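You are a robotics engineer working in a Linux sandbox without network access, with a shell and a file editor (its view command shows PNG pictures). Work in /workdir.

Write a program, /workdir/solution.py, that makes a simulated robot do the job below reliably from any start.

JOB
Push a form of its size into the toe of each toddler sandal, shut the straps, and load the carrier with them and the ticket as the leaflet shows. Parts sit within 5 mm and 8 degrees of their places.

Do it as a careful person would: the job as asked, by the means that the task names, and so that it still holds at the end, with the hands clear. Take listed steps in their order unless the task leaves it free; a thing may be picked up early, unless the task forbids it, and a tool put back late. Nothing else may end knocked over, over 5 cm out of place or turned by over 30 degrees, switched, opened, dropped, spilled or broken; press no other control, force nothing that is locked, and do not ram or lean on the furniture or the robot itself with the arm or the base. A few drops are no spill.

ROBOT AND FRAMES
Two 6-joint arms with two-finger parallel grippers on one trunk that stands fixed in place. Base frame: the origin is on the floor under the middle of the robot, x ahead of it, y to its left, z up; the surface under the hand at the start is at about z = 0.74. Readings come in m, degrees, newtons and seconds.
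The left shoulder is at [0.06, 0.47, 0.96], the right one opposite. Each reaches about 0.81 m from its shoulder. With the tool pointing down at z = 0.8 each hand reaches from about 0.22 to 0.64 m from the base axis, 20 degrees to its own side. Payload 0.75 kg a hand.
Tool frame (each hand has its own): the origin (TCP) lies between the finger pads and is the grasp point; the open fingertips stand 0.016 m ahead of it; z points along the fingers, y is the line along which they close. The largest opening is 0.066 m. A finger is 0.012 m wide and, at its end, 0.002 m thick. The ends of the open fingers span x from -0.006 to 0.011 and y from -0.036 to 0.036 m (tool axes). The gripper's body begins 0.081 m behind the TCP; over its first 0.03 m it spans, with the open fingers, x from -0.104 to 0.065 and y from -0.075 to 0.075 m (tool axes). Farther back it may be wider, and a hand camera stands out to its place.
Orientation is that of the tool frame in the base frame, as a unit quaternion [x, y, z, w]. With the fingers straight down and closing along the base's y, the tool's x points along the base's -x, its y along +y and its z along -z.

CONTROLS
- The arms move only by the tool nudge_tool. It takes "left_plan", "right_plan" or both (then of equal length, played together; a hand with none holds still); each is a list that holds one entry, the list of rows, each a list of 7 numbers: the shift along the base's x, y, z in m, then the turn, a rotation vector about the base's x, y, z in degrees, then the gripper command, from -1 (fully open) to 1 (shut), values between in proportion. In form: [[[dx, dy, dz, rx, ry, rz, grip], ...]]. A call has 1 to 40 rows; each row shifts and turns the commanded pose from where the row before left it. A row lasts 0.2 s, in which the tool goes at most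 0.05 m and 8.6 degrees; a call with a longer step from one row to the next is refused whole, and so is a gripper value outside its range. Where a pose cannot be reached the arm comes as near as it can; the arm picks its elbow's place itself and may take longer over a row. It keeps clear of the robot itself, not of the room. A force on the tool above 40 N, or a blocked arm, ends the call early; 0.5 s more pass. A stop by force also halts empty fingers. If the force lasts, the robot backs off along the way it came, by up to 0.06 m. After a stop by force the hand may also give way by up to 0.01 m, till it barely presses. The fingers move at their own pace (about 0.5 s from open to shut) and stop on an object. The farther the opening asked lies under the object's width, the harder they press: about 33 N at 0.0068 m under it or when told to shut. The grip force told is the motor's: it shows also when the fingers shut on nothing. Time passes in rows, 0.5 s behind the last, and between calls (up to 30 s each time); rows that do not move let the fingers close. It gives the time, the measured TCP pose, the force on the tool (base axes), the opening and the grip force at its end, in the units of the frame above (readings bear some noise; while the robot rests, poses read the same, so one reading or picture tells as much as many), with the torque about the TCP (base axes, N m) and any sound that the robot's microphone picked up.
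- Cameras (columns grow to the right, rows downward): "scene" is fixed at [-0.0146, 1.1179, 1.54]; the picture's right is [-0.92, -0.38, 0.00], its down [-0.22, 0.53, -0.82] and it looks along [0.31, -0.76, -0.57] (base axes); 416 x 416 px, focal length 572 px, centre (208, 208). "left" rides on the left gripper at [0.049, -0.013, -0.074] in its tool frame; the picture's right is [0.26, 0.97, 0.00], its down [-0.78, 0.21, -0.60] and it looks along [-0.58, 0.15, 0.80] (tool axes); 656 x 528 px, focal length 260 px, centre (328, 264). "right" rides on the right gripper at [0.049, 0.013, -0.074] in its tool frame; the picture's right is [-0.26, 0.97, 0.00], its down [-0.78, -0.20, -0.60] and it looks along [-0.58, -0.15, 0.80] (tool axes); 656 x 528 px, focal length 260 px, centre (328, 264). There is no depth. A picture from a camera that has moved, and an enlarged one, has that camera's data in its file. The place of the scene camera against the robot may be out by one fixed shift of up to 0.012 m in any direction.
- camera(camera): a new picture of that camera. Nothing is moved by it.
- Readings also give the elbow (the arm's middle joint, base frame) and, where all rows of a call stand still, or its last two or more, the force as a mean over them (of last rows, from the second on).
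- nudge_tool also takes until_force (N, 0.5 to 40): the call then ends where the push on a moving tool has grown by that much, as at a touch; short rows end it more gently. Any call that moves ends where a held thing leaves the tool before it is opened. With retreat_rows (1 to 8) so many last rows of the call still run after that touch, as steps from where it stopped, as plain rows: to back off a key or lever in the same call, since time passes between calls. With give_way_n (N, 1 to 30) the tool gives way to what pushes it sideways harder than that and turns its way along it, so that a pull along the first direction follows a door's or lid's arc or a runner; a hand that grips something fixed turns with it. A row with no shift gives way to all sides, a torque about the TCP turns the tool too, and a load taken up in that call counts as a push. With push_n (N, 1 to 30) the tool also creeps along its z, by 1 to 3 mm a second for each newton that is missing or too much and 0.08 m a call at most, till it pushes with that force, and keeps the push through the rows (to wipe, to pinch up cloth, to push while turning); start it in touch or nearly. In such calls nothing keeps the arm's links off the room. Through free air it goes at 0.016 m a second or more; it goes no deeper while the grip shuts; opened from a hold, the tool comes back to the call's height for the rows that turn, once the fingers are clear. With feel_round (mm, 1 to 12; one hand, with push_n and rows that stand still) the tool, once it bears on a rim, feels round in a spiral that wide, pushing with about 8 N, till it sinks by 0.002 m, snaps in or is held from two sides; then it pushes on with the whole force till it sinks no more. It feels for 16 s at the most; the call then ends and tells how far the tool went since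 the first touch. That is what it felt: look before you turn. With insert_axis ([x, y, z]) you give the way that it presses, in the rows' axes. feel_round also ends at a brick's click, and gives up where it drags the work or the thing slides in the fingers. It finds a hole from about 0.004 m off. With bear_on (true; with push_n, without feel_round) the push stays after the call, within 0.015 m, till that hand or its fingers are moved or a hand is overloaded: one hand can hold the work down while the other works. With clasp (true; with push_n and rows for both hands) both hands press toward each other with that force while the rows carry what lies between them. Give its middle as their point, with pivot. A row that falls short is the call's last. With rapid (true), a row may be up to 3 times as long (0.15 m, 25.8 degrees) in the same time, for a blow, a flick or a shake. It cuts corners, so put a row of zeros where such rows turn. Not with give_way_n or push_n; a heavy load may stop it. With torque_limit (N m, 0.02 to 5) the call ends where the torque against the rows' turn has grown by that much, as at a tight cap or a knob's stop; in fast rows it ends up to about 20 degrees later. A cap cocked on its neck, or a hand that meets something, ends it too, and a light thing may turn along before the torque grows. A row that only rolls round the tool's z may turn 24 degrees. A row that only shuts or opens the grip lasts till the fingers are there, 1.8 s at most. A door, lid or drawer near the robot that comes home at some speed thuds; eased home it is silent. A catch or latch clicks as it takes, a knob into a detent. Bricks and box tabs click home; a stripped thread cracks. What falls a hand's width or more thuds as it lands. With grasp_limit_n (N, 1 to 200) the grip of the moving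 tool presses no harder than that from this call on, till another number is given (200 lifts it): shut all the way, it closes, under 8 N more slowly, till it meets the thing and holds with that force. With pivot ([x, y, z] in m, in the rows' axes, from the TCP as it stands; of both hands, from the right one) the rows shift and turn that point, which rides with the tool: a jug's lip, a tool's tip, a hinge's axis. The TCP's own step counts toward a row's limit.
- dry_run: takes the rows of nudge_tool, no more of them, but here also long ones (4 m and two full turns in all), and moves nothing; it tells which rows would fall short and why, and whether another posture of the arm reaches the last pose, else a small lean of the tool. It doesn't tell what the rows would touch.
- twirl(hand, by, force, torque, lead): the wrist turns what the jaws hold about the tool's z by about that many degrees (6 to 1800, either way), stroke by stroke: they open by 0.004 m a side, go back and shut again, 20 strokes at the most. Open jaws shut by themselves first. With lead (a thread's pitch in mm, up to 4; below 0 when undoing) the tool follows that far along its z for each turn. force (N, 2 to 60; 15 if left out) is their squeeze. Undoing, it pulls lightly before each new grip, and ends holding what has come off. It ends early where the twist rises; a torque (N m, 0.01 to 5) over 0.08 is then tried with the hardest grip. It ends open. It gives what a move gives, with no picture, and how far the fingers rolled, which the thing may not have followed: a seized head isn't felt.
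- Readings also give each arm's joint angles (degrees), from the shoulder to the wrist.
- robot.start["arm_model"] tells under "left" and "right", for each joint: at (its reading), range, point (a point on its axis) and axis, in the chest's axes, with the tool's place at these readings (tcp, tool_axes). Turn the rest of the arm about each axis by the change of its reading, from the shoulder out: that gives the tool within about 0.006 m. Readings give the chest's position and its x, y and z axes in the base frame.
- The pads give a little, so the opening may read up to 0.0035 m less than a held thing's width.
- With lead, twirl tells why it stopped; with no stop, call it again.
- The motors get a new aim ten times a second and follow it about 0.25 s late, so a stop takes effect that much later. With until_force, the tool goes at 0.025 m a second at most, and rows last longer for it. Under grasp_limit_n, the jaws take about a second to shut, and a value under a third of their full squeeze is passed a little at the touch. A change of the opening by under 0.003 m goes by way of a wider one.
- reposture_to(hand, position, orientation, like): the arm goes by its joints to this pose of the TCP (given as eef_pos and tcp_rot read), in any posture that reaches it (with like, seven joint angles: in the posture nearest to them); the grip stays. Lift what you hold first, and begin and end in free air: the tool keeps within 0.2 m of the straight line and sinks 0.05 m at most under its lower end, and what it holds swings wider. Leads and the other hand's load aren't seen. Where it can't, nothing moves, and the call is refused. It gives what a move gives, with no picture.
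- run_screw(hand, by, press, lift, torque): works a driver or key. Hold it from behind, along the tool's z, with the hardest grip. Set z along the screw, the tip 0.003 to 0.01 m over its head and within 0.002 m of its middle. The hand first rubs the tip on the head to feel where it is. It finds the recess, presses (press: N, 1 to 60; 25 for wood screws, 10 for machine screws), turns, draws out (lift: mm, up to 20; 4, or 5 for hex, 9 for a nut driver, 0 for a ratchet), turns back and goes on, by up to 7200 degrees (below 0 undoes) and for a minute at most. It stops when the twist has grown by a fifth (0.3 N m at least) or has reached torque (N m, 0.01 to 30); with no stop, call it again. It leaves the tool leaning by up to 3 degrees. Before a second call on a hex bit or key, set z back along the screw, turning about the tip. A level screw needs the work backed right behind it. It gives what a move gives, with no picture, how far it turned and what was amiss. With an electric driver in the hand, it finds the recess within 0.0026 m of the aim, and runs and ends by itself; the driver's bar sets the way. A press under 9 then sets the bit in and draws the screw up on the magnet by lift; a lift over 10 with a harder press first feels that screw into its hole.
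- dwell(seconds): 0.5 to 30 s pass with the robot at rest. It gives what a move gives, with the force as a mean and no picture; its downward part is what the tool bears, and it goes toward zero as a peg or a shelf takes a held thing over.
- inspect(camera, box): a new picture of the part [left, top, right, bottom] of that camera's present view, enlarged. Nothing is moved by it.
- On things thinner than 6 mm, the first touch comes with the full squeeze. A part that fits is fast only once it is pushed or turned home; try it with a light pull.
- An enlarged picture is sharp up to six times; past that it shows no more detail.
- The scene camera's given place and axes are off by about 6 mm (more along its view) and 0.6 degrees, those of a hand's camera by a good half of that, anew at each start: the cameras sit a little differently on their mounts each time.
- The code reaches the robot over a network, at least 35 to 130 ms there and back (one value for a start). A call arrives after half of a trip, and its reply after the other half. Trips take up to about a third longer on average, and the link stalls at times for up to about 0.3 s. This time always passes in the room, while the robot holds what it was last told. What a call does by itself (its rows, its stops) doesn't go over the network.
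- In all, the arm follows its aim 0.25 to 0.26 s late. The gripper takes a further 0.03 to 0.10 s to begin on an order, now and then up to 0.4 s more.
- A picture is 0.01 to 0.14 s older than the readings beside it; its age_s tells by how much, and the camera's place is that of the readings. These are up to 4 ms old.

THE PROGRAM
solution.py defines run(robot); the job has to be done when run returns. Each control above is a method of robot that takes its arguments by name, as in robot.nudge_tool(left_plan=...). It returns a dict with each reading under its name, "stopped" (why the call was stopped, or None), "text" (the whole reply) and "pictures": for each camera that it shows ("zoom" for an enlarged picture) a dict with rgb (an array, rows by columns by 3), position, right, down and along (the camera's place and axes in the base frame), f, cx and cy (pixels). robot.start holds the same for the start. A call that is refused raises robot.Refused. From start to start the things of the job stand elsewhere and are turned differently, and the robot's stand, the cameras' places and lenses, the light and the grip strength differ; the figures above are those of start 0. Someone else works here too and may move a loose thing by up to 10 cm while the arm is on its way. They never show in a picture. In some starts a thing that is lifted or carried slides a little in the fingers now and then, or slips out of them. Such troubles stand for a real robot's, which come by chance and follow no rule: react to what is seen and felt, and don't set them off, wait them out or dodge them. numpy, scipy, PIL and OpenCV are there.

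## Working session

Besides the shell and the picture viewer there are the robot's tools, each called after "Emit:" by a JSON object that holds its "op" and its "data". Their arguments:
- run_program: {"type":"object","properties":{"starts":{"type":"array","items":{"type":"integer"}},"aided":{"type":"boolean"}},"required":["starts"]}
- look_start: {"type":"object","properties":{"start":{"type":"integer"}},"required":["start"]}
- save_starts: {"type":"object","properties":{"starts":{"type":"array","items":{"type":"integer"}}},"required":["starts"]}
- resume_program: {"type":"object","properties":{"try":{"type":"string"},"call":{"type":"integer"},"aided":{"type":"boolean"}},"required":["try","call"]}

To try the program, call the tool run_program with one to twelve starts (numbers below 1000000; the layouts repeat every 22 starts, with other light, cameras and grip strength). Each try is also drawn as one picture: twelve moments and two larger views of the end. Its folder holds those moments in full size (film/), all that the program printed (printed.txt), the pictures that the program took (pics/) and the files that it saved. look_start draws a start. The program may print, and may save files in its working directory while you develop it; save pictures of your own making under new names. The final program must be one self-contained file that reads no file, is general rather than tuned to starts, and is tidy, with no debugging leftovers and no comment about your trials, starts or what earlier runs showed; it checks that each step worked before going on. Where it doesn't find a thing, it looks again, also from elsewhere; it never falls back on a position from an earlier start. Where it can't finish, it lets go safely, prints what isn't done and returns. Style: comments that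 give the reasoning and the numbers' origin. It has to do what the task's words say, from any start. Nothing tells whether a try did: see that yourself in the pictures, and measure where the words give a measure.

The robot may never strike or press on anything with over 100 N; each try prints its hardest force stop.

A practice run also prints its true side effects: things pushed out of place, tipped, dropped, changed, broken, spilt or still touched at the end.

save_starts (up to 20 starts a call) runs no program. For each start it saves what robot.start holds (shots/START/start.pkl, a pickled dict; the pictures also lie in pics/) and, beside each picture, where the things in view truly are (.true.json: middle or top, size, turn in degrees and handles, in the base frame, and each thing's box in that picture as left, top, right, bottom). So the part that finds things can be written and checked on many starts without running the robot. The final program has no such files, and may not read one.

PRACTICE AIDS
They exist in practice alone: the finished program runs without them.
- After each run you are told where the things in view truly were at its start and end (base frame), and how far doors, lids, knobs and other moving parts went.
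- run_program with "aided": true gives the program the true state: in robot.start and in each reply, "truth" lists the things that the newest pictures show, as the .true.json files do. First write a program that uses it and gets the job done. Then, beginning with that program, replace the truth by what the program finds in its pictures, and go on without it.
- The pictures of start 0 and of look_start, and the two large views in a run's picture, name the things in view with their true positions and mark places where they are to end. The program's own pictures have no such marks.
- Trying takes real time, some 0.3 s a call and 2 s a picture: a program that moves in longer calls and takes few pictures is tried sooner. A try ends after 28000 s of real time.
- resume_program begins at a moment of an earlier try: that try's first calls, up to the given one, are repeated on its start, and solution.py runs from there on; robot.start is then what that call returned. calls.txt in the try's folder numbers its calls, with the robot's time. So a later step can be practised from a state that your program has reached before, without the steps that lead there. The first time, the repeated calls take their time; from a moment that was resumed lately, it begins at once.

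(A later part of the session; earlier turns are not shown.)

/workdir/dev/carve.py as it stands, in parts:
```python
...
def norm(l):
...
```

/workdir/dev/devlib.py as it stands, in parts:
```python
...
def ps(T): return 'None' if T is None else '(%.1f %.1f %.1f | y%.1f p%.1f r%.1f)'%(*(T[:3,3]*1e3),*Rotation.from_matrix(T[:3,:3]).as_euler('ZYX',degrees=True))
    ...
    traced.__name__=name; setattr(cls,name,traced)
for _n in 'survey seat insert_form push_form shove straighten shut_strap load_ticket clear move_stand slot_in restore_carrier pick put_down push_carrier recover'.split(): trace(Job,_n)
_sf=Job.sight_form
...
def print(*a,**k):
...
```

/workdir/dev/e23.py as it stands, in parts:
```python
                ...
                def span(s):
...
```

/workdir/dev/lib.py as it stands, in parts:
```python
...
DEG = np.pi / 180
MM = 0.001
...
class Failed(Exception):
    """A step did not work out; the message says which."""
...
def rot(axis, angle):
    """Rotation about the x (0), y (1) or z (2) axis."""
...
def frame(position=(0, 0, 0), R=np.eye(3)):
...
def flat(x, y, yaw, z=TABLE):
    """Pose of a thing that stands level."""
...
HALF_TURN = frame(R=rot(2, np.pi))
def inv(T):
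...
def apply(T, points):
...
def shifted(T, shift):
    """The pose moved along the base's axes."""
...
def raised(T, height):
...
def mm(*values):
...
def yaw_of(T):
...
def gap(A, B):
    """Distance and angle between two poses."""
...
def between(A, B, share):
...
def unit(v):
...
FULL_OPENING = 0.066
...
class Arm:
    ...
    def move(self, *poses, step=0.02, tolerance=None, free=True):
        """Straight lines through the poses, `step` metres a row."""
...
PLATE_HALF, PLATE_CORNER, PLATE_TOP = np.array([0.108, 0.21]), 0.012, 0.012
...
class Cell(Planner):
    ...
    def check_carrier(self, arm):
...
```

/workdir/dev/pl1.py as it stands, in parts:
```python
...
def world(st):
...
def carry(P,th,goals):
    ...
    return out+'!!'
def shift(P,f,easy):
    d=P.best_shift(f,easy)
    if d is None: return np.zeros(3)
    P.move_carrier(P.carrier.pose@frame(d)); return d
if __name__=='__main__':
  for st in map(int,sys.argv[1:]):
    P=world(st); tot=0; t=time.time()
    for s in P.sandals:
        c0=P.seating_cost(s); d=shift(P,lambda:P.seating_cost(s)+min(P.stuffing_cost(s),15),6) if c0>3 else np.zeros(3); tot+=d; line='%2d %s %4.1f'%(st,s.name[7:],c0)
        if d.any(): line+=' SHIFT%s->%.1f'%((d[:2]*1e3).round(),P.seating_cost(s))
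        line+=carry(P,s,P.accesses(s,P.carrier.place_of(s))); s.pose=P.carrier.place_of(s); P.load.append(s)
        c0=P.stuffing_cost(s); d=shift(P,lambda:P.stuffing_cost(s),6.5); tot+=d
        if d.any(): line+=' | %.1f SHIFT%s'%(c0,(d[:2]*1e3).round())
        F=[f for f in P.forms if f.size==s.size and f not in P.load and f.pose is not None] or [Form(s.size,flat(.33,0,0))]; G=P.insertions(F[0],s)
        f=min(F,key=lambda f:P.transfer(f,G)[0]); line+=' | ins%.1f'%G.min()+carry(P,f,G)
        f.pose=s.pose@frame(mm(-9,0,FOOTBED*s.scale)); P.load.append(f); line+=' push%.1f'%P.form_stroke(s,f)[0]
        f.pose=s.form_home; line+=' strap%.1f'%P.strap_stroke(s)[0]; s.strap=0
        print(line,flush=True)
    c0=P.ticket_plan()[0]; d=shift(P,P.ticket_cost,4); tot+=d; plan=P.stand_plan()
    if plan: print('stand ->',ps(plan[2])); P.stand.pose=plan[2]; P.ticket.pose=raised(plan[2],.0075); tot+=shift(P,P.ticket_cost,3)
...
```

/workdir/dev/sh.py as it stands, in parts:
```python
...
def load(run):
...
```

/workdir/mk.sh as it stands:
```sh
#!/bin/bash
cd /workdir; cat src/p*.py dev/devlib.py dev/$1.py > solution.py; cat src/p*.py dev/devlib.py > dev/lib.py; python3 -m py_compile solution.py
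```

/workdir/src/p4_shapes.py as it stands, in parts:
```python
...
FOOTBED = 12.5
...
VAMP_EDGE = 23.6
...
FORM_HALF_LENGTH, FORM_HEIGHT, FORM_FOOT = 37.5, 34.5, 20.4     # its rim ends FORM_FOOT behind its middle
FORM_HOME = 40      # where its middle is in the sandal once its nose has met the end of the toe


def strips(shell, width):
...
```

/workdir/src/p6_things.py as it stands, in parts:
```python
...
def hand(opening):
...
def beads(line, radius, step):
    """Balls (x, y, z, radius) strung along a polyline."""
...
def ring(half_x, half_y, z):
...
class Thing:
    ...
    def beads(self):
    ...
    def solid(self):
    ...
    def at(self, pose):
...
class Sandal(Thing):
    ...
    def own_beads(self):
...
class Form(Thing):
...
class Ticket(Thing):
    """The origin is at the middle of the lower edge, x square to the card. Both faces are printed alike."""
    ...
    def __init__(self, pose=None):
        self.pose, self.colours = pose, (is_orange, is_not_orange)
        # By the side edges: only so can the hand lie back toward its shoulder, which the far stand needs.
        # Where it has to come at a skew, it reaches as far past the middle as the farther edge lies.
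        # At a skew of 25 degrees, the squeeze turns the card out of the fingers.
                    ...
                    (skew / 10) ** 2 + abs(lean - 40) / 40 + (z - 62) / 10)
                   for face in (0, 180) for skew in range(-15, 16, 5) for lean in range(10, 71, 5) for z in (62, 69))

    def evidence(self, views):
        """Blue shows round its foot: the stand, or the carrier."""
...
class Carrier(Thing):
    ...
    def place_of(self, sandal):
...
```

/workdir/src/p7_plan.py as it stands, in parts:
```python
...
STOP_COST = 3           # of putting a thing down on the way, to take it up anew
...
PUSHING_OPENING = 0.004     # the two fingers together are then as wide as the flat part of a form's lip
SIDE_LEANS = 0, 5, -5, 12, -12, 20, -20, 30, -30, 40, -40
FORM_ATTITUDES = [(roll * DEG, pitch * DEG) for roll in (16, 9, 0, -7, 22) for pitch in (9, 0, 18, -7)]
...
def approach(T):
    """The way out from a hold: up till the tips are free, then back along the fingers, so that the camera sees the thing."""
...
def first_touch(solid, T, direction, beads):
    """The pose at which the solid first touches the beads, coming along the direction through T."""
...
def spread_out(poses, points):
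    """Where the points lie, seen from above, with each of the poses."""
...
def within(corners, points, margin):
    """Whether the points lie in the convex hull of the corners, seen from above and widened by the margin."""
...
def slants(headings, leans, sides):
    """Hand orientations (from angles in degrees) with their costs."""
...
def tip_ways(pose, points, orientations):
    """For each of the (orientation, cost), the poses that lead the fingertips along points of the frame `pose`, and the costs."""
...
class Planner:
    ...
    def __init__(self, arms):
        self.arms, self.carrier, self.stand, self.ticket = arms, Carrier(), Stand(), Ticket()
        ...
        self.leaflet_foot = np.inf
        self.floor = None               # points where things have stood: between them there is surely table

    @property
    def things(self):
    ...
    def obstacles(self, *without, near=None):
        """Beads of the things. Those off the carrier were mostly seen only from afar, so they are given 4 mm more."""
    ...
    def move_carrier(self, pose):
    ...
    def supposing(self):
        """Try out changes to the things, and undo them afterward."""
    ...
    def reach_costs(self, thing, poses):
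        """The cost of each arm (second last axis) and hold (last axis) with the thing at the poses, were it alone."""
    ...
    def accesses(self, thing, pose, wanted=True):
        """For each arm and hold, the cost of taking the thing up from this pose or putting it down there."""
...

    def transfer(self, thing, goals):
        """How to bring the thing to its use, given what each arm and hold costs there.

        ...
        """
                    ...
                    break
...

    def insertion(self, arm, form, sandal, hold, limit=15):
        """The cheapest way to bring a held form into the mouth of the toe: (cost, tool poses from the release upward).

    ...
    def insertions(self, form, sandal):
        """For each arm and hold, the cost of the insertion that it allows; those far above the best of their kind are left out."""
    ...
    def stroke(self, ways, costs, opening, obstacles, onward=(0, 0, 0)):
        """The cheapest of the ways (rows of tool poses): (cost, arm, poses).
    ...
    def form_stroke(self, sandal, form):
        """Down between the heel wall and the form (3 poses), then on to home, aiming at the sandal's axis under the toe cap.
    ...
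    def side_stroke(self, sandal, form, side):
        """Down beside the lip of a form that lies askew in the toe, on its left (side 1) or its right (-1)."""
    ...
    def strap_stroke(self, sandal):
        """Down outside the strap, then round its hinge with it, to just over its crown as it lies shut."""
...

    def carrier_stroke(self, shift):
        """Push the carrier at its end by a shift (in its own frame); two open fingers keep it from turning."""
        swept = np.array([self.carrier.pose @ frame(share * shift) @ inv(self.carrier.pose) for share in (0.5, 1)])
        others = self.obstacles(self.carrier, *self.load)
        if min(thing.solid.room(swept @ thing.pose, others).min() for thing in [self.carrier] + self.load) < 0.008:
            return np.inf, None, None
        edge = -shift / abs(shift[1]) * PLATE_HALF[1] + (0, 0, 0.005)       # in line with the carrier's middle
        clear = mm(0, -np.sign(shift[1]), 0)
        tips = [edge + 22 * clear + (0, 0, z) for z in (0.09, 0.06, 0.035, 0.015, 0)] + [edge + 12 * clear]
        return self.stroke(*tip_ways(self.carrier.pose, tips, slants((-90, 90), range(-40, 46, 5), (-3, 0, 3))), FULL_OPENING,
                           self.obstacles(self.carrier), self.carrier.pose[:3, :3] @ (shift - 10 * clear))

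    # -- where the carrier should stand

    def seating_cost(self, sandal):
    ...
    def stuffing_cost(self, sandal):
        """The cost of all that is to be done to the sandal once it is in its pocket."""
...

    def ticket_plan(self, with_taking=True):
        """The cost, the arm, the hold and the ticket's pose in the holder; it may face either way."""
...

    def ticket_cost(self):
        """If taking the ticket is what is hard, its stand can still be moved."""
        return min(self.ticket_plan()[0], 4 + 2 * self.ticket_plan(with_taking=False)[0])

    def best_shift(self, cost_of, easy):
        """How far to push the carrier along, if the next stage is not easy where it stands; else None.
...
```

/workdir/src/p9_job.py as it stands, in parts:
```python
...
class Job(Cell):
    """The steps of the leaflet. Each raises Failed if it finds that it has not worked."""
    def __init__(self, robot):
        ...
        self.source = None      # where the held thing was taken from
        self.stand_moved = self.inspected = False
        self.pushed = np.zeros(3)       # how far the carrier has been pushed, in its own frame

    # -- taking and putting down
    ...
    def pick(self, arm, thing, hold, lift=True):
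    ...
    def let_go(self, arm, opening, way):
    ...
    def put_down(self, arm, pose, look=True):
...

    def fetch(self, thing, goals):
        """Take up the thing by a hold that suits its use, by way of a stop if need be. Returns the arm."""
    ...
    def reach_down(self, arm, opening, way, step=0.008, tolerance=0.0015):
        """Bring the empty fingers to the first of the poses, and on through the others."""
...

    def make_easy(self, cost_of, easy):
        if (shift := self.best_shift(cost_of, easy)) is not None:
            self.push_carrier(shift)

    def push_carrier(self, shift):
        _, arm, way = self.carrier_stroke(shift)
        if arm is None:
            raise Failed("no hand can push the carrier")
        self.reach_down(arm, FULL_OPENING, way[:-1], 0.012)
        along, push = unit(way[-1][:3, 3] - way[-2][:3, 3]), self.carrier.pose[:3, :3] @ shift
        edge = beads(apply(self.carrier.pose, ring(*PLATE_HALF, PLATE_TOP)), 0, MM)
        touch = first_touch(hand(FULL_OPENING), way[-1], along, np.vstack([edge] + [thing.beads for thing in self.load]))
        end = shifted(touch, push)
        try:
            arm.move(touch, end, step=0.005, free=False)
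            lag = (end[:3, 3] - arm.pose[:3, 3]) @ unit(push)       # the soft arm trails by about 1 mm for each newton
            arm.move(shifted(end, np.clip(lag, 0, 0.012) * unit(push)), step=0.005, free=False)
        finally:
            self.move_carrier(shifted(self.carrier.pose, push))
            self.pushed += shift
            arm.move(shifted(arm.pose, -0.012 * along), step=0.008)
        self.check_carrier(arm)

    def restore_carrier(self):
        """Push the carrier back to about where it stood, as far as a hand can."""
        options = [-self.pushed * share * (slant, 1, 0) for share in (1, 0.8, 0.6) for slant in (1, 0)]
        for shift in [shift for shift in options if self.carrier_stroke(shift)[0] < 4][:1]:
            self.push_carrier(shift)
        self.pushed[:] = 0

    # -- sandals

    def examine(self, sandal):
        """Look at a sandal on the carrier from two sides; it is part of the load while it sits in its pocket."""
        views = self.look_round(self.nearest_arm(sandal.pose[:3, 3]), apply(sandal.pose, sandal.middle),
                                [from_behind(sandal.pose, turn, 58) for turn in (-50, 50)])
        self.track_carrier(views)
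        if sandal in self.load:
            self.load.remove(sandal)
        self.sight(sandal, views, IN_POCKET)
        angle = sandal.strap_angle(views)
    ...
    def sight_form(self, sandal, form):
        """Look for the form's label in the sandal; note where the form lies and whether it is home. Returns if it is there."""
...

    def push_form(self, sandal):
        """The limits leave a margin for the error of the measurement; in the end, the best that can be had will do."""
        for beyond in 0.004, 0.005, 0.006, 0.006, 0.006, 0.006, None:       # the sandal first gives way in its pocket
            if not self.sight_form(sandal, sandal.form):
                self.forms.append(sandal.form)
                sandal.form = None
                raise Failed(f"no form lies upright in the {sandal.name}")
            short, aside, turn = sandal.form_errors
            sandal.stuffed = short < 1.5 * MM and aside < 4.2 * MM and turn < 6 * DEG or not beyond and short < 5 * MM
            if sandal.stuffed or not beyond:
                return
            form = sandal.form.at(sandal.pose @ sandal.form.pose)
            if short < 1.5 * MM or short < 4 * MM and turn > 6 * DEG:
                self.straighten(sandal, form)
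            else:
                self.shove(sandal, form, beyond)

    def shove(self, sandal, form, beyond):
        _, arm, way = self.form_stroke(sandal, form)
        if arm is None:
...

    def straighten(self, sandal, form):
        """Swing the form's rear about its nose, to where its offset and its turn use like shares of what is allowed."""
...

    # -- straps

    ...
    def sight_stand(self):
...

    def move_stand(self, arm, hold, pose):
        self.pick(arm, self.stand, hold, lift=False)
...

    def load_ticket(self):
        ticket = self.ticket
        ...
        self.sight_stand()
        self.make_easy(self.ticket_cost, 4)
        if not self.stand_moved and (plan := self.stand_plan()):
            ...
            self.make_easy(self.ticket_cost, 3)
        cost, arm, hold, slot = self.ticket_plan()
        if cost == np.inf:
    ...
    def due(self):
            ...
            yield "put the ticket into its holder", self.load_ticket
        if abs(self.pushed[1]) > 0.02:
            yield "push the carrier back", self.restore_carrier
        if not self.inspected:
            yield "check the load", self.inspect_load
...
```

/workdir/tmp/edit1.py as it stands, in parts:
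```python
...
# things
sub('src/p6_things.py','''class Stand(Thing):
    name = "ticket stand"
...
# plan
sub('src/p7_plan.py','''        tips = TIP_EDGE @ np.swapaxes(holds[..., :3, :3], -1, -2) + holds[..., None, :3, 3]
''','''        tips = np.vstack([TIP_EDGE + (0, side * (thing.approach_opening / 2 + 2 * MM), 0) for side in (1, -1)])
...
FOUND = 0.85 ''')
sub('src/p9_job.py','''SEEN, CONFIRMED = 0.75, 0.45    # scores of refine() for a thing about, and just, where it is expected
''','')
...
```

```bash
cd /workdir && cp -r src /workdir/tmp/src_056 && python3 - <<'E'
import sys; sys.path.insert(0,'dev'); from ed import *
f='src/p7_plan.py'
sub(f,"SIDE_LEANS = 0, 5, -5, 12, -12, 20, -20, 30, -30, 40, -40","SIDE_LEANS = 0, 5, -5, 12, -12, 20, -20")
sub(f,'''        self.floor = None               # points where things have stood: between them there is surely table
''','''        self.floor = None               # points where things have stood: between them there is surely table
        self.homes = {}                 # where the carrier and the stand stood before they were first moved
''')
span(f,"    def transfer(self, thing, goals):","    def insertion(self",'''    def best_stop(self, thing, picks, goals, limit=np.inf, barred=None):
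        """The best place to put a thing down on its way, outside the hull of the `barred` points.

        Returns the whole cost, what each arm and hold costs on the way there, and the pose; None if all are over the limit.
        """
        stops, room = self.stops(thing)
        extra = STOP_COST + thing.haul_cost * np.linalg.norm(stops[:, :3, 3] - thing.pose[:3, 3], axis=1) + (0.04 - room) / 0.03
        if barred is not None:
            extra[within(barred, spread_out(stops, thing.beads[::5, :3] @ inv(thing.pose)[:3, :3].T + inv(thing.pose)[:3, 3]), 0.02).any(axis=1)] = np.inf
        there = self.reach_costs(thing, stops)
        least, best = (picks + there).min(axis=(1, 2)) + (there + goals).min(axis=(1, 2)) + extra, None
        for k in np.argsort(least)[:200]:
            if least[k] >= limit - 0.2:
                break
            there = self.accesses(thing, stops[k], np.isfinite(picks) | np.isfinite(goals))
            if (cost := (picks + there).min() + (there + goals).min() + extra[k]) < limit:
                limit, best = cost, (cost, picks + there, stops[k])
        return best

    def cheapest(self, thing, costs):
        """The arm and the hold with the least of the costs."""
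        arm, index = np.unravel_index(costs.argmin(), costs.shape)
        return self.arms[arm], thing.holds[index]

    def transfer(self, thing, goals):
        """How to bring the thing to its use, given what each arm and hold costs there.

        Returns the cost, the arm and the hold to take it with, and where to put it down on the way (or None).
        """
        picks = self.accesses(thing, thing.pose)
        cost, choice, stop = direct = (picks + goals).min(), picks + goals, None
        if cost > picks.min() + goals.min() + STOP_COST:
            cost, choice, stop = self.best_stop(thing, picks, goals, cost) or direct
        return cost, *self.cheapest(thing, choice), stop

''')
sub(f,"within(barred, spread_out(stops, thing.beads[::5, :3] @ inv(thing.pose)[:3, :3].T + inv(thing.pose)[:3, 3]), 0.02)","within(barred, spread_out(stops, thing.own_beads[::5, :3]), 0.02)")
span(f,"    def carrier_stroke(self, shift):","    # -- where the carrier should stand",'''    def carrier_stroke(self, shift):
        """Push the carrier at its end, by a shift along its length; two open fingers keep it from turning."""
        if self.in_the_way(self.pushed_pose(shift)):
            return np.inf, None, None
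        back = -np.sign(shift)
        tips = [(0, back * (PLATE_HALF[1] + out * MM), z * MM) for out, z in [(22, 95), (22, 65), (22, 40), (22, 20), (22, 5), (12, 5)]]
        return self.stroke(*tip_ways(self.carrier.pose, tips, slants((-90, 90), range(-40, 46, 5), (-3, 0, 3))), FULL_OPENING,
                           self.obstacles(self.carrier), self.carrier.pose[:3, 1] * (shift - 0.01 * back))

''')
span(f,"    def ticket_plan(self",None,'''    def pushing_cost(self, sandal):
        return self.form_stroke(sandal, sandal.form.at(sandal.pose @ sandal.form.pose))[0]

    def ticket_plan(self):
        """The cost, the arm, the hold and the ticket's pose in the holder; it may face either way."""
        picks = self.accesses(self.ticket, self.ticket.pose)
        options = [(picks + self.accesses(self.ticket, self.carrier.pose @ slot), slot) for slot in (Carrier.slot, Carrier.slot @ HALF_TURN)]
        costs, slot = min(options, key=lambda option: option[0].min())
        return costs.min(), *self.cheapest(self.ticket, costs), slot

    def stays_near(self, thing, pose):
        """Whether the pose is safely within the 5 cm and 30 degrees by which a thing may end out of place."""
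        return np.all(np.less(gap(self.homes.get(thing, thing.pose), pose), (0.043, 23 * DEG)))

    def stand_plan(self):
        """A better place for a stand whose ticket is too far or too askew to be taken well.

        Returns the arm, what it holds (the ticket's faces count as the stand), the hold, and the stand's new pose; or None.
        """
        stand, ticket = self.stand, self.ticket
        picks = {thing: self.accesses(thing, thing.pose) for thing in (stand, ticket)}
        best, plan = picks[ticket][:, ticket.over_sandals].min(), None
        for heading, length, turn in itertools.product(range(90, 271, 30), (0.02, 0.04), (0, -10, 10, -20, 20)) if best > 1.5 else []:
            pose = shifted(stand.pose @ frame(R=rot(2, turn * DEG)), length * rot(2, heading * DEG)[:, 0])
            if self.stays_near(stand, pose) and stand.solid.room(pose, self.obstacles(stand, ticket)) > 0.006:
                with self.supposing():
                    stand.pose, ticket.pose = pose, raised(pose, Ticket.rest)
                    taking = self.accesses(ticket, ticket.pose, ticket.over_sandals).min() + 10 * length + abs(turn) / 50
                    for thing in picks if taking < best else []:
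                        costs = picks[thing] + self.accesses(thing, thing.pose, np.isfinite(picks[thing]))
                        if (cost := taking + costs.min() / 4) < best:
                            best, plan = cost, (thing, *self.cheapest(thing, costs), pose)
        return plan

    def pushed_pose(self, shift):
        return self.carrier.pose @ frame((0, shift, 0))

    def in_the_way(self, pose):
        """The things that the carrier or its load would brush on the way to this pose."""
        riders = [self.carrier] + self.load
        motions = np.array([between(self.carrier.pose, pose, share) for share in (0.33, 0.67, 1)]) @ inv(self.carrier.pose)
        return [other for other in self.things if other not in riders
                and min(rider.solid.room(motions @ rider.pose, other.beads).min() for rider in riders) < 0.012]

    def aside_plan(self, thing, shift):
        """How to take a thing out of the way of the carrier, and of the hand that pushes it: (cost, arm, hold, stop)."""
        lane = np.vstack([self.carrier.at(self.pushed_pose(end)).beads for end in (-0.05 * np.sign(shift), shift)])
        picks = self.accesses(thing, thing.pose)
        if thing in (self.stand, self.ticket) or not (found := self.best_stop(thing, picks, np.zeros_like(picks), 25, lane)):
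            return np.inf, None, None, None
        return found[0], *self.cheapest(thing, found[1]), found[2]

    def best_shift(self, cost_of, easy):
        """How far to push the carrier along, if the next stage is not easy where it stands: (the cost in all, the shift).

        Between the arms, the far side of the table is at the very end of their reach.
        """
        best = cost_of(), 0
        for shift in np.outer((25, 50, 75, 100, 130, 165), (MM, -MM)).ravel() if best[0] > easy else []:
            cost, pose = 1 + 20 * abs(shift), self.pushed_pose(shift)
            if cost + easy / 2 >= best[0] or self.carrier.at(pose).beads[:, 0].max() > self.leaflet_foot:
                continue
            with self.supposing():
                for thing in self.in_the_way(pose):
                    if cost + STOP_COST + easy / 2 < best[0]:
                        effort, _, _, thing.pose = self.aside_plan(thing, shift)
                        cost += effort / 2
                cost += self.carrier_stroke(shift)[0]
                self.move_carrier(pose)
                if cost + easy / 2 < best[0]:
                    best = min(best, (cost + cost_of(), shift))
        return best

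    def draw_plan(self):
        """How to draw the carrier nearer by the heel of a sandal in it: (cost, arm, sandal, hold, the carrier's new pose).

        No hand reaches behind its far side. Drawn off its middle, it turns as a plate on its four corners does.
        """
        best = np.inf, None, None, None, None
        for sandal in self.sandals:
            aside = Carrier.pockets[sandal.size, sandal.foot][1, 3]
            for length in (0.02, 0.035) if sandal in self.load else []:
                length *= -np.sign(self.carrier.pose[0, 0])
                pose = self.carrier.pose @ frame((length, 0, 0), rot(2, -length * aside / (PLATE_HALF @ PLATE_HALF)))
                if abs(pose[0, 3] - self.homes.get(self.carrier, self.carrier.pose)[0, 3]) < 0.042 and not self.in_the_way(pose):
                    costs = self.accesses(sandal, sandal.pose)
                    with self.supposing():
                        self.move_carrier(pose)
                        costs = costs + self.accesses(sandal, sandal.pose, np.isfinite(costs))
                    arm, hold = self.cheapest(sandal, costs)
                    best = min(best, (4 + costs.min() / 2 - 60 * abs(length), arm, sandal, hold, pose), key=lambda plan: plan[0])
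        return best
''')
f='src/p6_things.py'
sub(f,'''for lean in range(10, 71, 5) for z in (62, 69))
''','''for lean in range(10, 71, 5) for z in (62, 69))
        self.over_sandals = self.holds[:, 2, 2] < -np.cos(47 * DEG)     # the holds that keep the hand above a loaded carrier
''')
f='src/p9_job.py'
sub(f,'''        self.stand_moved = self.inspected = False
        self.pushed = np.zeros(3)       # how far the carrier has been pushed, in its own frame
''','''        self.inspected = False
''')
span(f,"    def make_easy(self","    # -- sandals",'''    def make_easy(self, cost_of, easy):
        """Move the carrier to where the next stage is easier, if that is worth it."""
        cost, shift = self.best_shift(cost_of, easy)
        if cost > easy + 3:
            effort, *plan = self.draw_plan()
            with self.supposing():
                if effort < cost:
                    self.move_carrier(plan[-1])
                    effort += self.best_shift(cost_of, easy)[0]
            if effort < cost:
                self.draw_carrier(*plan)
                _, shift = self.best_shift(cost_of, easy)
        if shift:
            self.push_carrier(shift)

    def draw_carrier(self, arm, sandal, hold, pose):
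        self.homes.setdefault(self.carrier, self.carrier.pose)
        try:
            self.slide(arm, sandal, hold, pose @ inv(self.carrier.pose), 0.002)
        finally:
            self.move_carrier(pose)
        self.check_carrier(arm)
        self.examine(sandal)
        if sandal not in self.load:
            raise Failed(f"the {sandal.name} has left its pocket")

    def push_carrier(self, shift):
        self.homes.setdefault(self.carrier, self.carrier.pose)
        pose = self.pushed_pose(shift)
        for thing in self.in_the_way(pose):
            _, arm, hold, stop = self.aside_plan(thing, shift)
            if arm is not None:
                self.pick(arm, thing, hold)
                self.put_down(arm, stop, look=isinstance(thing, Sandal))
        _, arm, way = self.carrier_stroke(shift)
        if arm is None:
            raise Failed("no hand can push the carrier")
        self.reach_down(arm, FULL_OPENING, way[:-1], 0.012)
        along = unit(way[-1][:3, 3] - way[-2][:3, 3])
        edge = beads(apply(self.carrier.pose, ring(*PLATE_HALF, PLATE_TOP)), 0, MM)
        touch = first_touch(hand(FULL_OPENING), way[-1], along, np.vstack([edge] + [thing.beads for thing in self.load]))
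        end = shifted(touch, abs(shift) * along)
        try:
            arm.move(touch, end, step=0.005, free=False)
            lag = (end[:3, 3] - arm.pose[:3, 3]) @ along        # the soft arm trails by about 1 mm for each newton
            arm.move(shifted(end, np.clip(lag, 0, 0.012) * along), step=0.005, free=False)
        finally:
            self.move_carrier(pose)
            arm.move(shifted(arm.pose, -0.012 * along), step=0.008)
        self.check_carrier(arm)

    def way_home(self):
        """The shift that brings the carrier back to about where it stood, as far as a hand can; 0 if it is near enough."""
        whole = (inv(self.carrier.pose) @ self.homes.get(self.carrier, self.carrier.pose))[1, 3]
        shifts = [whole * share for share in (1, 0.8, 0.6, 0.4) if abs(whole * share) > 0.02]
        return next((shift for shift in shifts if self.carrier_stroke(shift)[0] < 4), 0)

''')
sub(f,'''    def fetch(self, thing, goals):''','''    def slide(self, arm, thing, hold, motion, pressed=0.0):
        """Take hold of the thing and move it level, without lifting it."""
        self.pick(arm, thing, hold, lift=False)
        start = raised(arm.goal, -pressed)
        try:
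            arm.move(start, motion @ start, step=0.002, free=False)
        finally:
            self.let_go(arm, thing.approach_opening, approach(raised(arm.goal, pressed))[1:])

    def fetch(self, thing, goals):''')
span(f,"    def move_stand(self","    def load_ticket",'''    def move_stand(self, thing, arm, hold, pose):
        self.homes.setdefault(self.stand, self.stand.pose)
        self.slide(arm, thing, hold, pose @ inv(self.stand.pose))
        self.stand.pose, self.ticket.pose = pose, raised(pose, Ticket.rest)
        self.sight_stand()

''')
span(f,"        self.make_easy(self.ticket_cost, 4)","        cost, arm, hold, slot = self.ticket_plan()",'''        for _ in range(2):
            if self.ticket_plan()[0] > 3 and (plan := self.stand_plan()):
                self.move_stand(*plan)
        self.make_easy(lambda: self.ticket_plan()[0], 3)
''')
sub(f,'''        if abs(self.pushed[1]) > 0.02:
            yield "push the carrier back", self.restore_carrier
''','''        if shift := self.way_home():
            yield "push the carrier back", self.push_carrier, shift
''')
span(f,"    def push_form(self, sandal):","    def shove(self",'''    def push_form(self, sandal):
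        """The limits leave a margin for the error of the measurement; in the end, the best that can be had will do."""
        beyond = 0.004      # the sandal first gives way in its pocket
        for rounds_left in range(11, -1, -1):
            if not self.sight_form(sandal, sandal.form):
                self.forms.append(sandal.form)
                sandal.form = None
                raise Failed(f"no form lies upright in the {sandal.name}")
            short, aside, turn = sandal.form_errors
            sandal.stuffed = short < 1.5 * MM and aside < 4.2 * MM and turn < 6 * DEG or not rounds_left and short < 5 * MM
            if sandal.stuffed or not rounds_left:
                return
            if short < 1.5 * MM or short < 8 * MM and turn > 6 * DEG and turn > short / MM * 1.5 * DEG:
                self.straighten(sandal, rounds_left > 2)
            else:
                self.shove(sandal, beyond)
                beyond = min(beyond + MM, 0.006)

''')
sub(f,'''    def shove(self, sandal, form, beyond):
''','''    def shove(self, sandal, beyond):
        self.make_easy(lambda: self.pushing_cost(sandal), 7)
        form = sandal.form.at(sandal.pose @ sandal.form.pose)
''')
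span(f,"    def straighten(self","    # -- straps",'''    def straighten(self, sandal, may_lever):
        """Swing the form's rear about its nose, to where its offset and its turn use like shares of what is allowed.

        A nose that is too far aside for that is levered back: the rear is swung to its side, against the
        edge of the toe cap and a little farther.
        """
        lying, nose = sandal.form.pose, mm(FORM_HALF_LENGTH, 0, 0) * sandal.scale
        place = apply(lying, nose)
        turn = place[1] / (nose[0] + 5 * MM / (8 * DEG))
        if may_lever and abs(place[1]) > 6.5 * MM:
            way_off, lever = np.sign(place[1]), place[0] - VAMP_EDGE * sandal.scale * MM
            at_edge = max(way_off * (place[1] - lever * np.tan(yaw_of(lying))), FORM_PLAY * sandal.scale * MM)
            place[1], turn = 0, -way_off * np.arctan(at_edge / lever)
        goal, rear = frame(place, rot(2, turn)) @ frame(-nose), -0.85 * nose
        side = np.sign(apply(lying, rear)[1] - apply(goal, rear)[1])
        _, arm, way = self.side_stroke(sandal, sandal.form.at(sandal.pose @ lying), side)
        if arm is None:
            raise Failed(f"no hand can straighten the {sandal.form.name}")
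        end = first_touch(hand(0), way[-1], -side * sandal.pose[:3, 1], sandal.form.at(sandal.pose @ goal).beads)
        self.reach_down(arm, 0, way[:2], 0.006, 0.001)
        arm.move(way[2], end, step=0.003, free=False)
        arm.move(way[2], way[0], step=0.006)

''')
sub('src/p4_shapes.py','''FORM_HOME = 40      # where its middle is in the sandal once its nose has met the end of the toe
''','''FORM_HOME = 40      # where its middle is in the sandal once its nose has met the end of the toe
FORM_PLAY = 7.5     # to each side, in the mouth of the toe
''')
sub('dev/devlib.py',"restore_carrier pick","draw_carrier pick")
span('dev/pl1.py',"def shift(P,f,easy):","if __name__",'''def shift(P,f,easy):
    out=''
    c,d=P.best_shift(f,easy)
    if c>easy+3:
        e,*plan=P.draw_plan()
        with P.supposing():
            if e<c: P.move_carrier(plan[-1]); e+=P.best_shift(f,easy)[0]
        if e<c:
            P.homes.setdefault(P.carrier,P.carrier.pose); P.move_carrier(plan[-1]); out+=' DRAW by %s to %s'%(plan[1].name[7:],ps(plan[-1])[:14]); c,d=P.best_shift(f,easy)
    if d:
        P.homes.setdefault(P.carrier,P.carrier.pose)
        for t in P.in_the_way(P.pushed_pose(d)):
            e,_,_,t.pose=P.aside_plan(t,d); out+=' ASIDE %s %.1f %s'%(t.name,e,ps(t.pose)[:14])
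        P.move_carrier(P.pushed_pose(d)); out+=' SHIFT %.0f->%.1f'%(d*1e3,f())
    return out
''')
span('dev/pl1.py',"if __name__",None,'''def ticket(P):
    line='ticket %.1f'%P.ticket_plan()[0]
    for _ in range(2):
        if P.ticket_plan()[0]>3 and (plan:=P.stand_plan()):
            P.homes.setdefault(P.stand,P.stand.pose); line+=' %s -> %s'%(plan[0].name,ps(plan[3])); P.stand.pose=plan[3]; P.ticket.pose=raised(plan[3],.0075)
    line+=shift(P,lambda:P.ticket_plan()[0],3); c,a,h,_=P.ticket_plan()
    return line+' => %.1f %s back %.0f'%(c,ps(h),1e3*Job.way_home(P))
if __name__=='__main__':
  for st in map(int,sys.argv[1:]):
    P=world(st); t=time.time()
    for s in P.sandals:
        c0=P.seating_cost(s); line='%2d %s %4.1f'%(st,s.name[7:],c0)
        if c0>3: line+=shift(P,lambda:P.seating_cost(s)+min(P.stuffing_cost(s),25),6)
        line+=carry(P,s,P.accesses(s,P.carrier.place_of(s))); s.pose=P.carrier.place_of(s); s.strap=s.strap_rest; P.load.append(s)
        line+=' | %.1f'%P.stuffing_cost(s)+shift(P,lambda:P.stuffing_cost(s),6.5)
        F=[f for f in P.forms if f.size==s.size and f not in P.load and f.pose is not None] or [Form(s.size,flat(.33,0,0))]; G=P.insertions(F[0],s)
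        f=min(F,key=lambda f:P.transfer(f,G)[0]); line+=' | ins%.1f'%G.min()+carry(P,f,G)
        if f in P.forms: P.forms.remove(f)
        s.form=f.at(frame(mm(-11,-4*s.foot,FOOTBED*s.scale))); line+=shift(P,lambda:P.pushing_cost(s),7)+' push%.1f'%P.pushing_cost(s)
        line+=' strap%.1f'%P.strap_stroke(s)[0]; s.strap=0
        print(line,flush=True)
    print('%2d'%st,ticket(P),'%.0fs'%(time.time()-t),flush=True)
''')
E
./mk.sh e12; cd dev; export OMP_NUM_THREADS=1; cat > tk1.py <<'E'
from pl1 import *
for st in map(int,sys.argv[1:]):
    P=world(st); t=time.time()
    for s in P.sandals: s.pose=P.carrier.place_of(s); s.strap=0; P.load.append(s)
    P.forms=[]
    print(st,ticket(P),'%.0fs'%(time.time()-t),flush=True)
E
(python3 pl1.py 3 > ../tmp/a.txt 2>&1 &); python3 tk1.py $(seq 0 21); cat ../tmp/a.txt
```

```text
0 ticket inf ticket -> (706.4 -205.0 740.0 | y32.0 p0.0 r0.0) SHIFT -50->1.4 => 1.4 (0.0 0.0 62.0 | y-175.0 p45.0 r-180.0) back 50 1s
1 ticket 4.5 SHIFT -50->1.1 => 1.1 (0.0 0.0 62.0 | y180.0 p45.0 r180.0) back 50 1s
2 ticket 0.5 => 0.5 (0.0 0.0 62.0 | y180.0 p40.0 r180.0) back 0 1s
3 ticket inf SHIFT 25->1.6 => 1.6 (0.0 0.0 62.0 | y-175.0 p40.0 r-180.0) back -25 1s
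4 ticket 5.6 ticket -> (742.0 -310.0 740.0 | y28.0 p0.0 r0.0) => 1.6 (0.0 0.0 62.0 | y-175.0 p45.0 r-180.0) back 0 1s
5 ticket 1.9 => 1.9 (1.2 0.2 60.8 | y-170.0 p45.0 r-180.0) back 0 0s
6 ticket 0.4 => 0.4 (0.0 0.0 62.0 | y180.0 p40.0 r180.0) back 0 1s
7 ticket 0.8 => 0.8 (0.0 0.0 62.0 | y180.0 p40.0 r180.0) back 0 0s
8 ticket 1.3 => 1.3 (0.0 0.0 62.0 | y-175.0 p40.0 r-180.0) back 0 0s
9 ticket 2.3 => 2.3 (1.2 0.2 60.8 | y-170.0 p45.0 r-180.0) back 0 1s
10 ticket inf SHIFT -50->1.4 => 1.4 (0.0 0.0 62.0 | y-175.0 p45.0 r-180.0) back 50 1s
11 ticket 0.5 => 0.5 (0.0 0.0 62.0 | y180.0 p40.0 r180.0) back 0 0s
12 ticket inf ticket stand -> (692.4 -208.0 740.0 | y-22.0 p0.0 r0.0) DRAW by 24 R to (529.3 111.7 7 SHIFT -75->1.8 => 1.8 (0.0 0.0 62.0 | y-175.0 p45.0 r-180.0) back 74 2s
13 ticket 0.6 => 0.6 (0.0 0.0 62.0 | y180.0 p40.0 r180.0) back 0 1s
14 ticket 0.5 => 0.5 (0.0 0.0 62.0 | y180.0 p40.0 r180.0) back 0 1s
15 ticket 0.4 => 0.4 (0.0 0.0 62.0 | y180.0 p40.0 r180.0) back 0 1s
16 ticket 0.6 => 0.6 (0.0 0.0 62.0 | y180.0 p40.0 r180.0) back 0 0s
17 ticket 0.4 => 0.4 (0.0 0.0 62.0 | y180.0 p40.0 r180.0) back 0 1s
18 ticket 0.6 => 0.6 (0.0 0.0 62.0 | y180.0 p40.0 r180.0) back 0 1s
19 ticket 0.6 => 0.6 (0.0 0.0 62.0 | y180.0 p40.0 r180.0) back 0 1s
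20 ticket 2.5 => 2.5 (1.4 0.2 61.0 | y-170.0 p55.0 r-180.0) back 0 1s
21 ticket 1.2 => 1.2 (0.0 0.0 62.0 | y180.0 p45.0 r180.0) back 0 0s
```

```bash
cd /workdir && python3 - <<'E'
import sys; sys.path.insert(0,'dev'); from ed import *
f='src/p7_plan.py'
sub(f,'''    def stays_near(self''','''    def ticket_cost(self):
        """It counts threefold, since the way into the slot needs some reach to spare."""
        return 3 * self.ticket_plan()[0]

    def stays_near(self''')
f='src/p9_job.py'
sub(f,"if self.ticket_plan()[0] > 3 and (plan","if self.best_shift(self.ticket_cost, 4)[0] > 9 and (plan")
sub(f,"self.make_easy(lambda: self.ticket_plan()[0], 3)","self.make_easy(self.ticket_cost, 4)")
sub('dev/pl1.py',"if P.ticket_plan()[0]>3 and","if P.best_shift(P.ticket_cost,4)[0]>9 and")
sub('dev/pl1.py',"shift(P,lambda:P.ticket_plan()[0],3)","shift(P,P.ticket_cost,4)")
E
cat tmp/a.txt; ./mk.sh e12; cd dev; export OMP_NUM_THREADS=1; python3 tk1.py 0 1 3 4 5 9 10 12 20 21; sleep 60;  cat ../tmp/a.txt
```

```text
 3 24 L  1.4 r2.8 | 8.8 | ins4.8 r11.7L-20t>(0.41 -0.08p) r5.3L20 push5.0 strap0.2
0 ticket inf ticket -> (706.4 -205.0 740.0 | y32.0 p0.0 r0.0) SHIFT -50->4.3 => 1.4 (0.0 0.0 62.0 | y-175.0 p45.0 r-180.0) back 50 3s
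1 ticket 4.5 SHIFT -50->3.4 => 1.1 (0.0 0.0 62.0 | y180.0 p45.0 r180.0) back 50 2s
3 ticket inf SHIFT 50->2.3 => 0.8 (0.0 0.0 62.0 | y180.0 p40.0 r180.0) back -50 4s
4 ticket 5.6 ticket -> (742.0 -310.0 740.0 | y28.0 p0.0 r0.0) => 1.6 (0.0 0.0 62.0 | y-175.0 p45.0 r-180.0) back 0 2s
5 ticket 1.9 SHIFT -50->1.6 => 0.5 (0.0 0.0 62.0 | y180.0 p40.0 r180.0) back 0 2s
9 ticket 2.3 => 2.3 (1.2 0.2 60.8 | y-170.0 p45.0 r-180.0) back 0 4s
10 ticket inf SHIFT -75->2.2 => 0.7 (0.0 0.0 62.0 | y180.0 p40.0 r180.0) back 75 3s
12 ticket inf ticket stand -> (692.4 -208.0 740.0 | y-22.0 p0.0 r0.0) DRAW by 24 R to (529.3 111.7 7 SHIFT -75->5.3 => 1.8 (0.0 0.0 62.0 | y-175.0 p45.0 r-180.0) back 74 3s
20 ticket 2.5 SHIFT 50->2.0 => 0.7 (0.0 0.0 62.0 | y180.0 p40.0 r180.0) back -50 3s
21 ticket 1.2 => 1.2 (0.0 0.0 62.0 | y180.0 p45.0 r180.0) back 0 0s
 3 24 L  1.4 r2.8 | 8.8 | ins4.8 r11.7L-20t>(0.41 -0.08p) r5.3L20 push5.0 strap0.2
 3 24 R  3.0 l5.7 | 7879.4 ASIDE sandal 21 R 3.8 (339.3 349.6 7 SHIFT -100->12.6 | ins5.5 l11.0L-30t>(0.40 0.12p) l6.1L15 push6.6 strap0.7
```

```bash
cd /workdir/dev; export OMP_NUM_THREADS=1; cat > pf.py <<'E'
from pl1 import *
import cProfile,pstats
P=world(3); s=P.sandals[1]
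a=P.sandals[0]; a.pose=P.carrier.place_of(a); a.strap=0; P.load.append(a)
pr=cProfile.Profile(); pr.enable(); t=time.time(); print(P.stuffing_cost(s),time.time()-t); print(P.aside_plan(P.sandals[3],-.1)[0],time.time()-t); print(P.seating_cost(P.sandals[2]),time.time()-t);pr.disable()
pstats.Stats(pr).sort_stats('cumtime').print_stats(18)
E
python3 pf.py | cut -c1-150; cat ../tmp/a.txt
```

```text
7879.445171575754 2.243117332458496
3.8232822653367444 2.823323965072632
inf 2.8315584659576416
         1015072 function calls (1015064 primitive calls) in 2.832 seconds

   Ordered by: cumulative time
   List reduced from 235 to 18 due to restriction <18>

   ncalls  tottime  percall  cumtime  percall filename:lineno(function)
        1    0.001    0.001    2.243    2.243 /workdir/dev/lib.py:1709(stuffing_cost)
        1    0.002    0.002    2.033    2.033 /workdir/dev/lib.py:1597(insertions)
       80    0.060    0.001    2.030    0.025 /workdir/dev/lib.py:1571(insertion)
     1179    0.870    0.001    1.585    0.001 /workdir/dev/lib.py:876(room)
       48    0.012    0.000    1.122    0.023 /workdir/dev/lib.py:1310(way_out)
    26397    0.626    0.000    0.626    0.000 {method 'reduce' of 'numpy.ufunc' objects}
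        1    0.000    0.000    0.580    0.580 /workdir/dev/lib.py:1766(aside_plan)
        1    0.001    0.001    0.566    0.566 /workdir/dev/lib.py:1536(best_stop)
     1664    0.036    0.000    0.430    0.000 /workdir/dev/lib.py:249(margin)
        1    0.005    0.005    0.319    0.319 /workdir/dev/lib.py:1505(stops)
     1664    0.026    0.000    0.299    0.000 /workdir/dev/lib.py:245(solve)
       89    0.010    0.000    0.242    0.003 /workdir/dev/lib.py:1373(obstacles)
     1664    0.088    0.000    0.241    0.000 /workdir/dev/lib.py:217(ideal_joints)
       64    0.002    0.000    0.234    0.004 /workdir/dev/lib.py:1299(strain)
        6    0.005    0.001    0.231    0.039 /workdir/dev/lib.py:1487(reach_costs)
      980    0.003    0.000    0.229    0.000 /workdir/dev/lib.py:952(beads)


 3 24 L  1.4 r2.8 | 8.8 | ins4.8 r11.7L-20t>(0.41 -0.08p) r5.3L20 push5.0 strap0.2
 3 24 R  3.0 l5.7 | 7879.4 ASIDE sandal 21 R 3.8 (339.3 349.6 7 SHIFT -100->12.6 | ins5.5 l11.0L-30t>(0.40 0.12p) l6.1L15 push6.6 strap0.7
```

```bash
cd /workdir; pgrep -af pl1.py; cat tmp/a.txt; wc src/p*.py
```

```text
 3 24 L  1.4 r2.8 | 8.8 | ins4.8 r11.7L-20t>(0.41 -0.08p) r5.3L20 push5.0 strap0.2
 3 24 R  3.0 l5.7 | 7879.4 ASIDE sandal 21 R 3.8 (339.3 349.6 7 SHIFT -100->12.6 | ins5.5 l11.0L-30t>(0.40 0.12p) l6.1L15 push6.6 strap0.7
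   145    480   3595 src/p1_geometry.py
   260   1876  13891 src/p2_arm.py
   188   1080   8979 src/p3_view.py
    98    806   4999 src/p4_shapes.py
   157    816   6643 src/p5_fit.py
   431   2975  22382 src/p6_things.py
   534   4219  33271 src/p7_plan.py
   242   1549  13723 src/p8_cell.py
   550   2856  26712 src/p9_job.py
  2605  16657 134195 total
```

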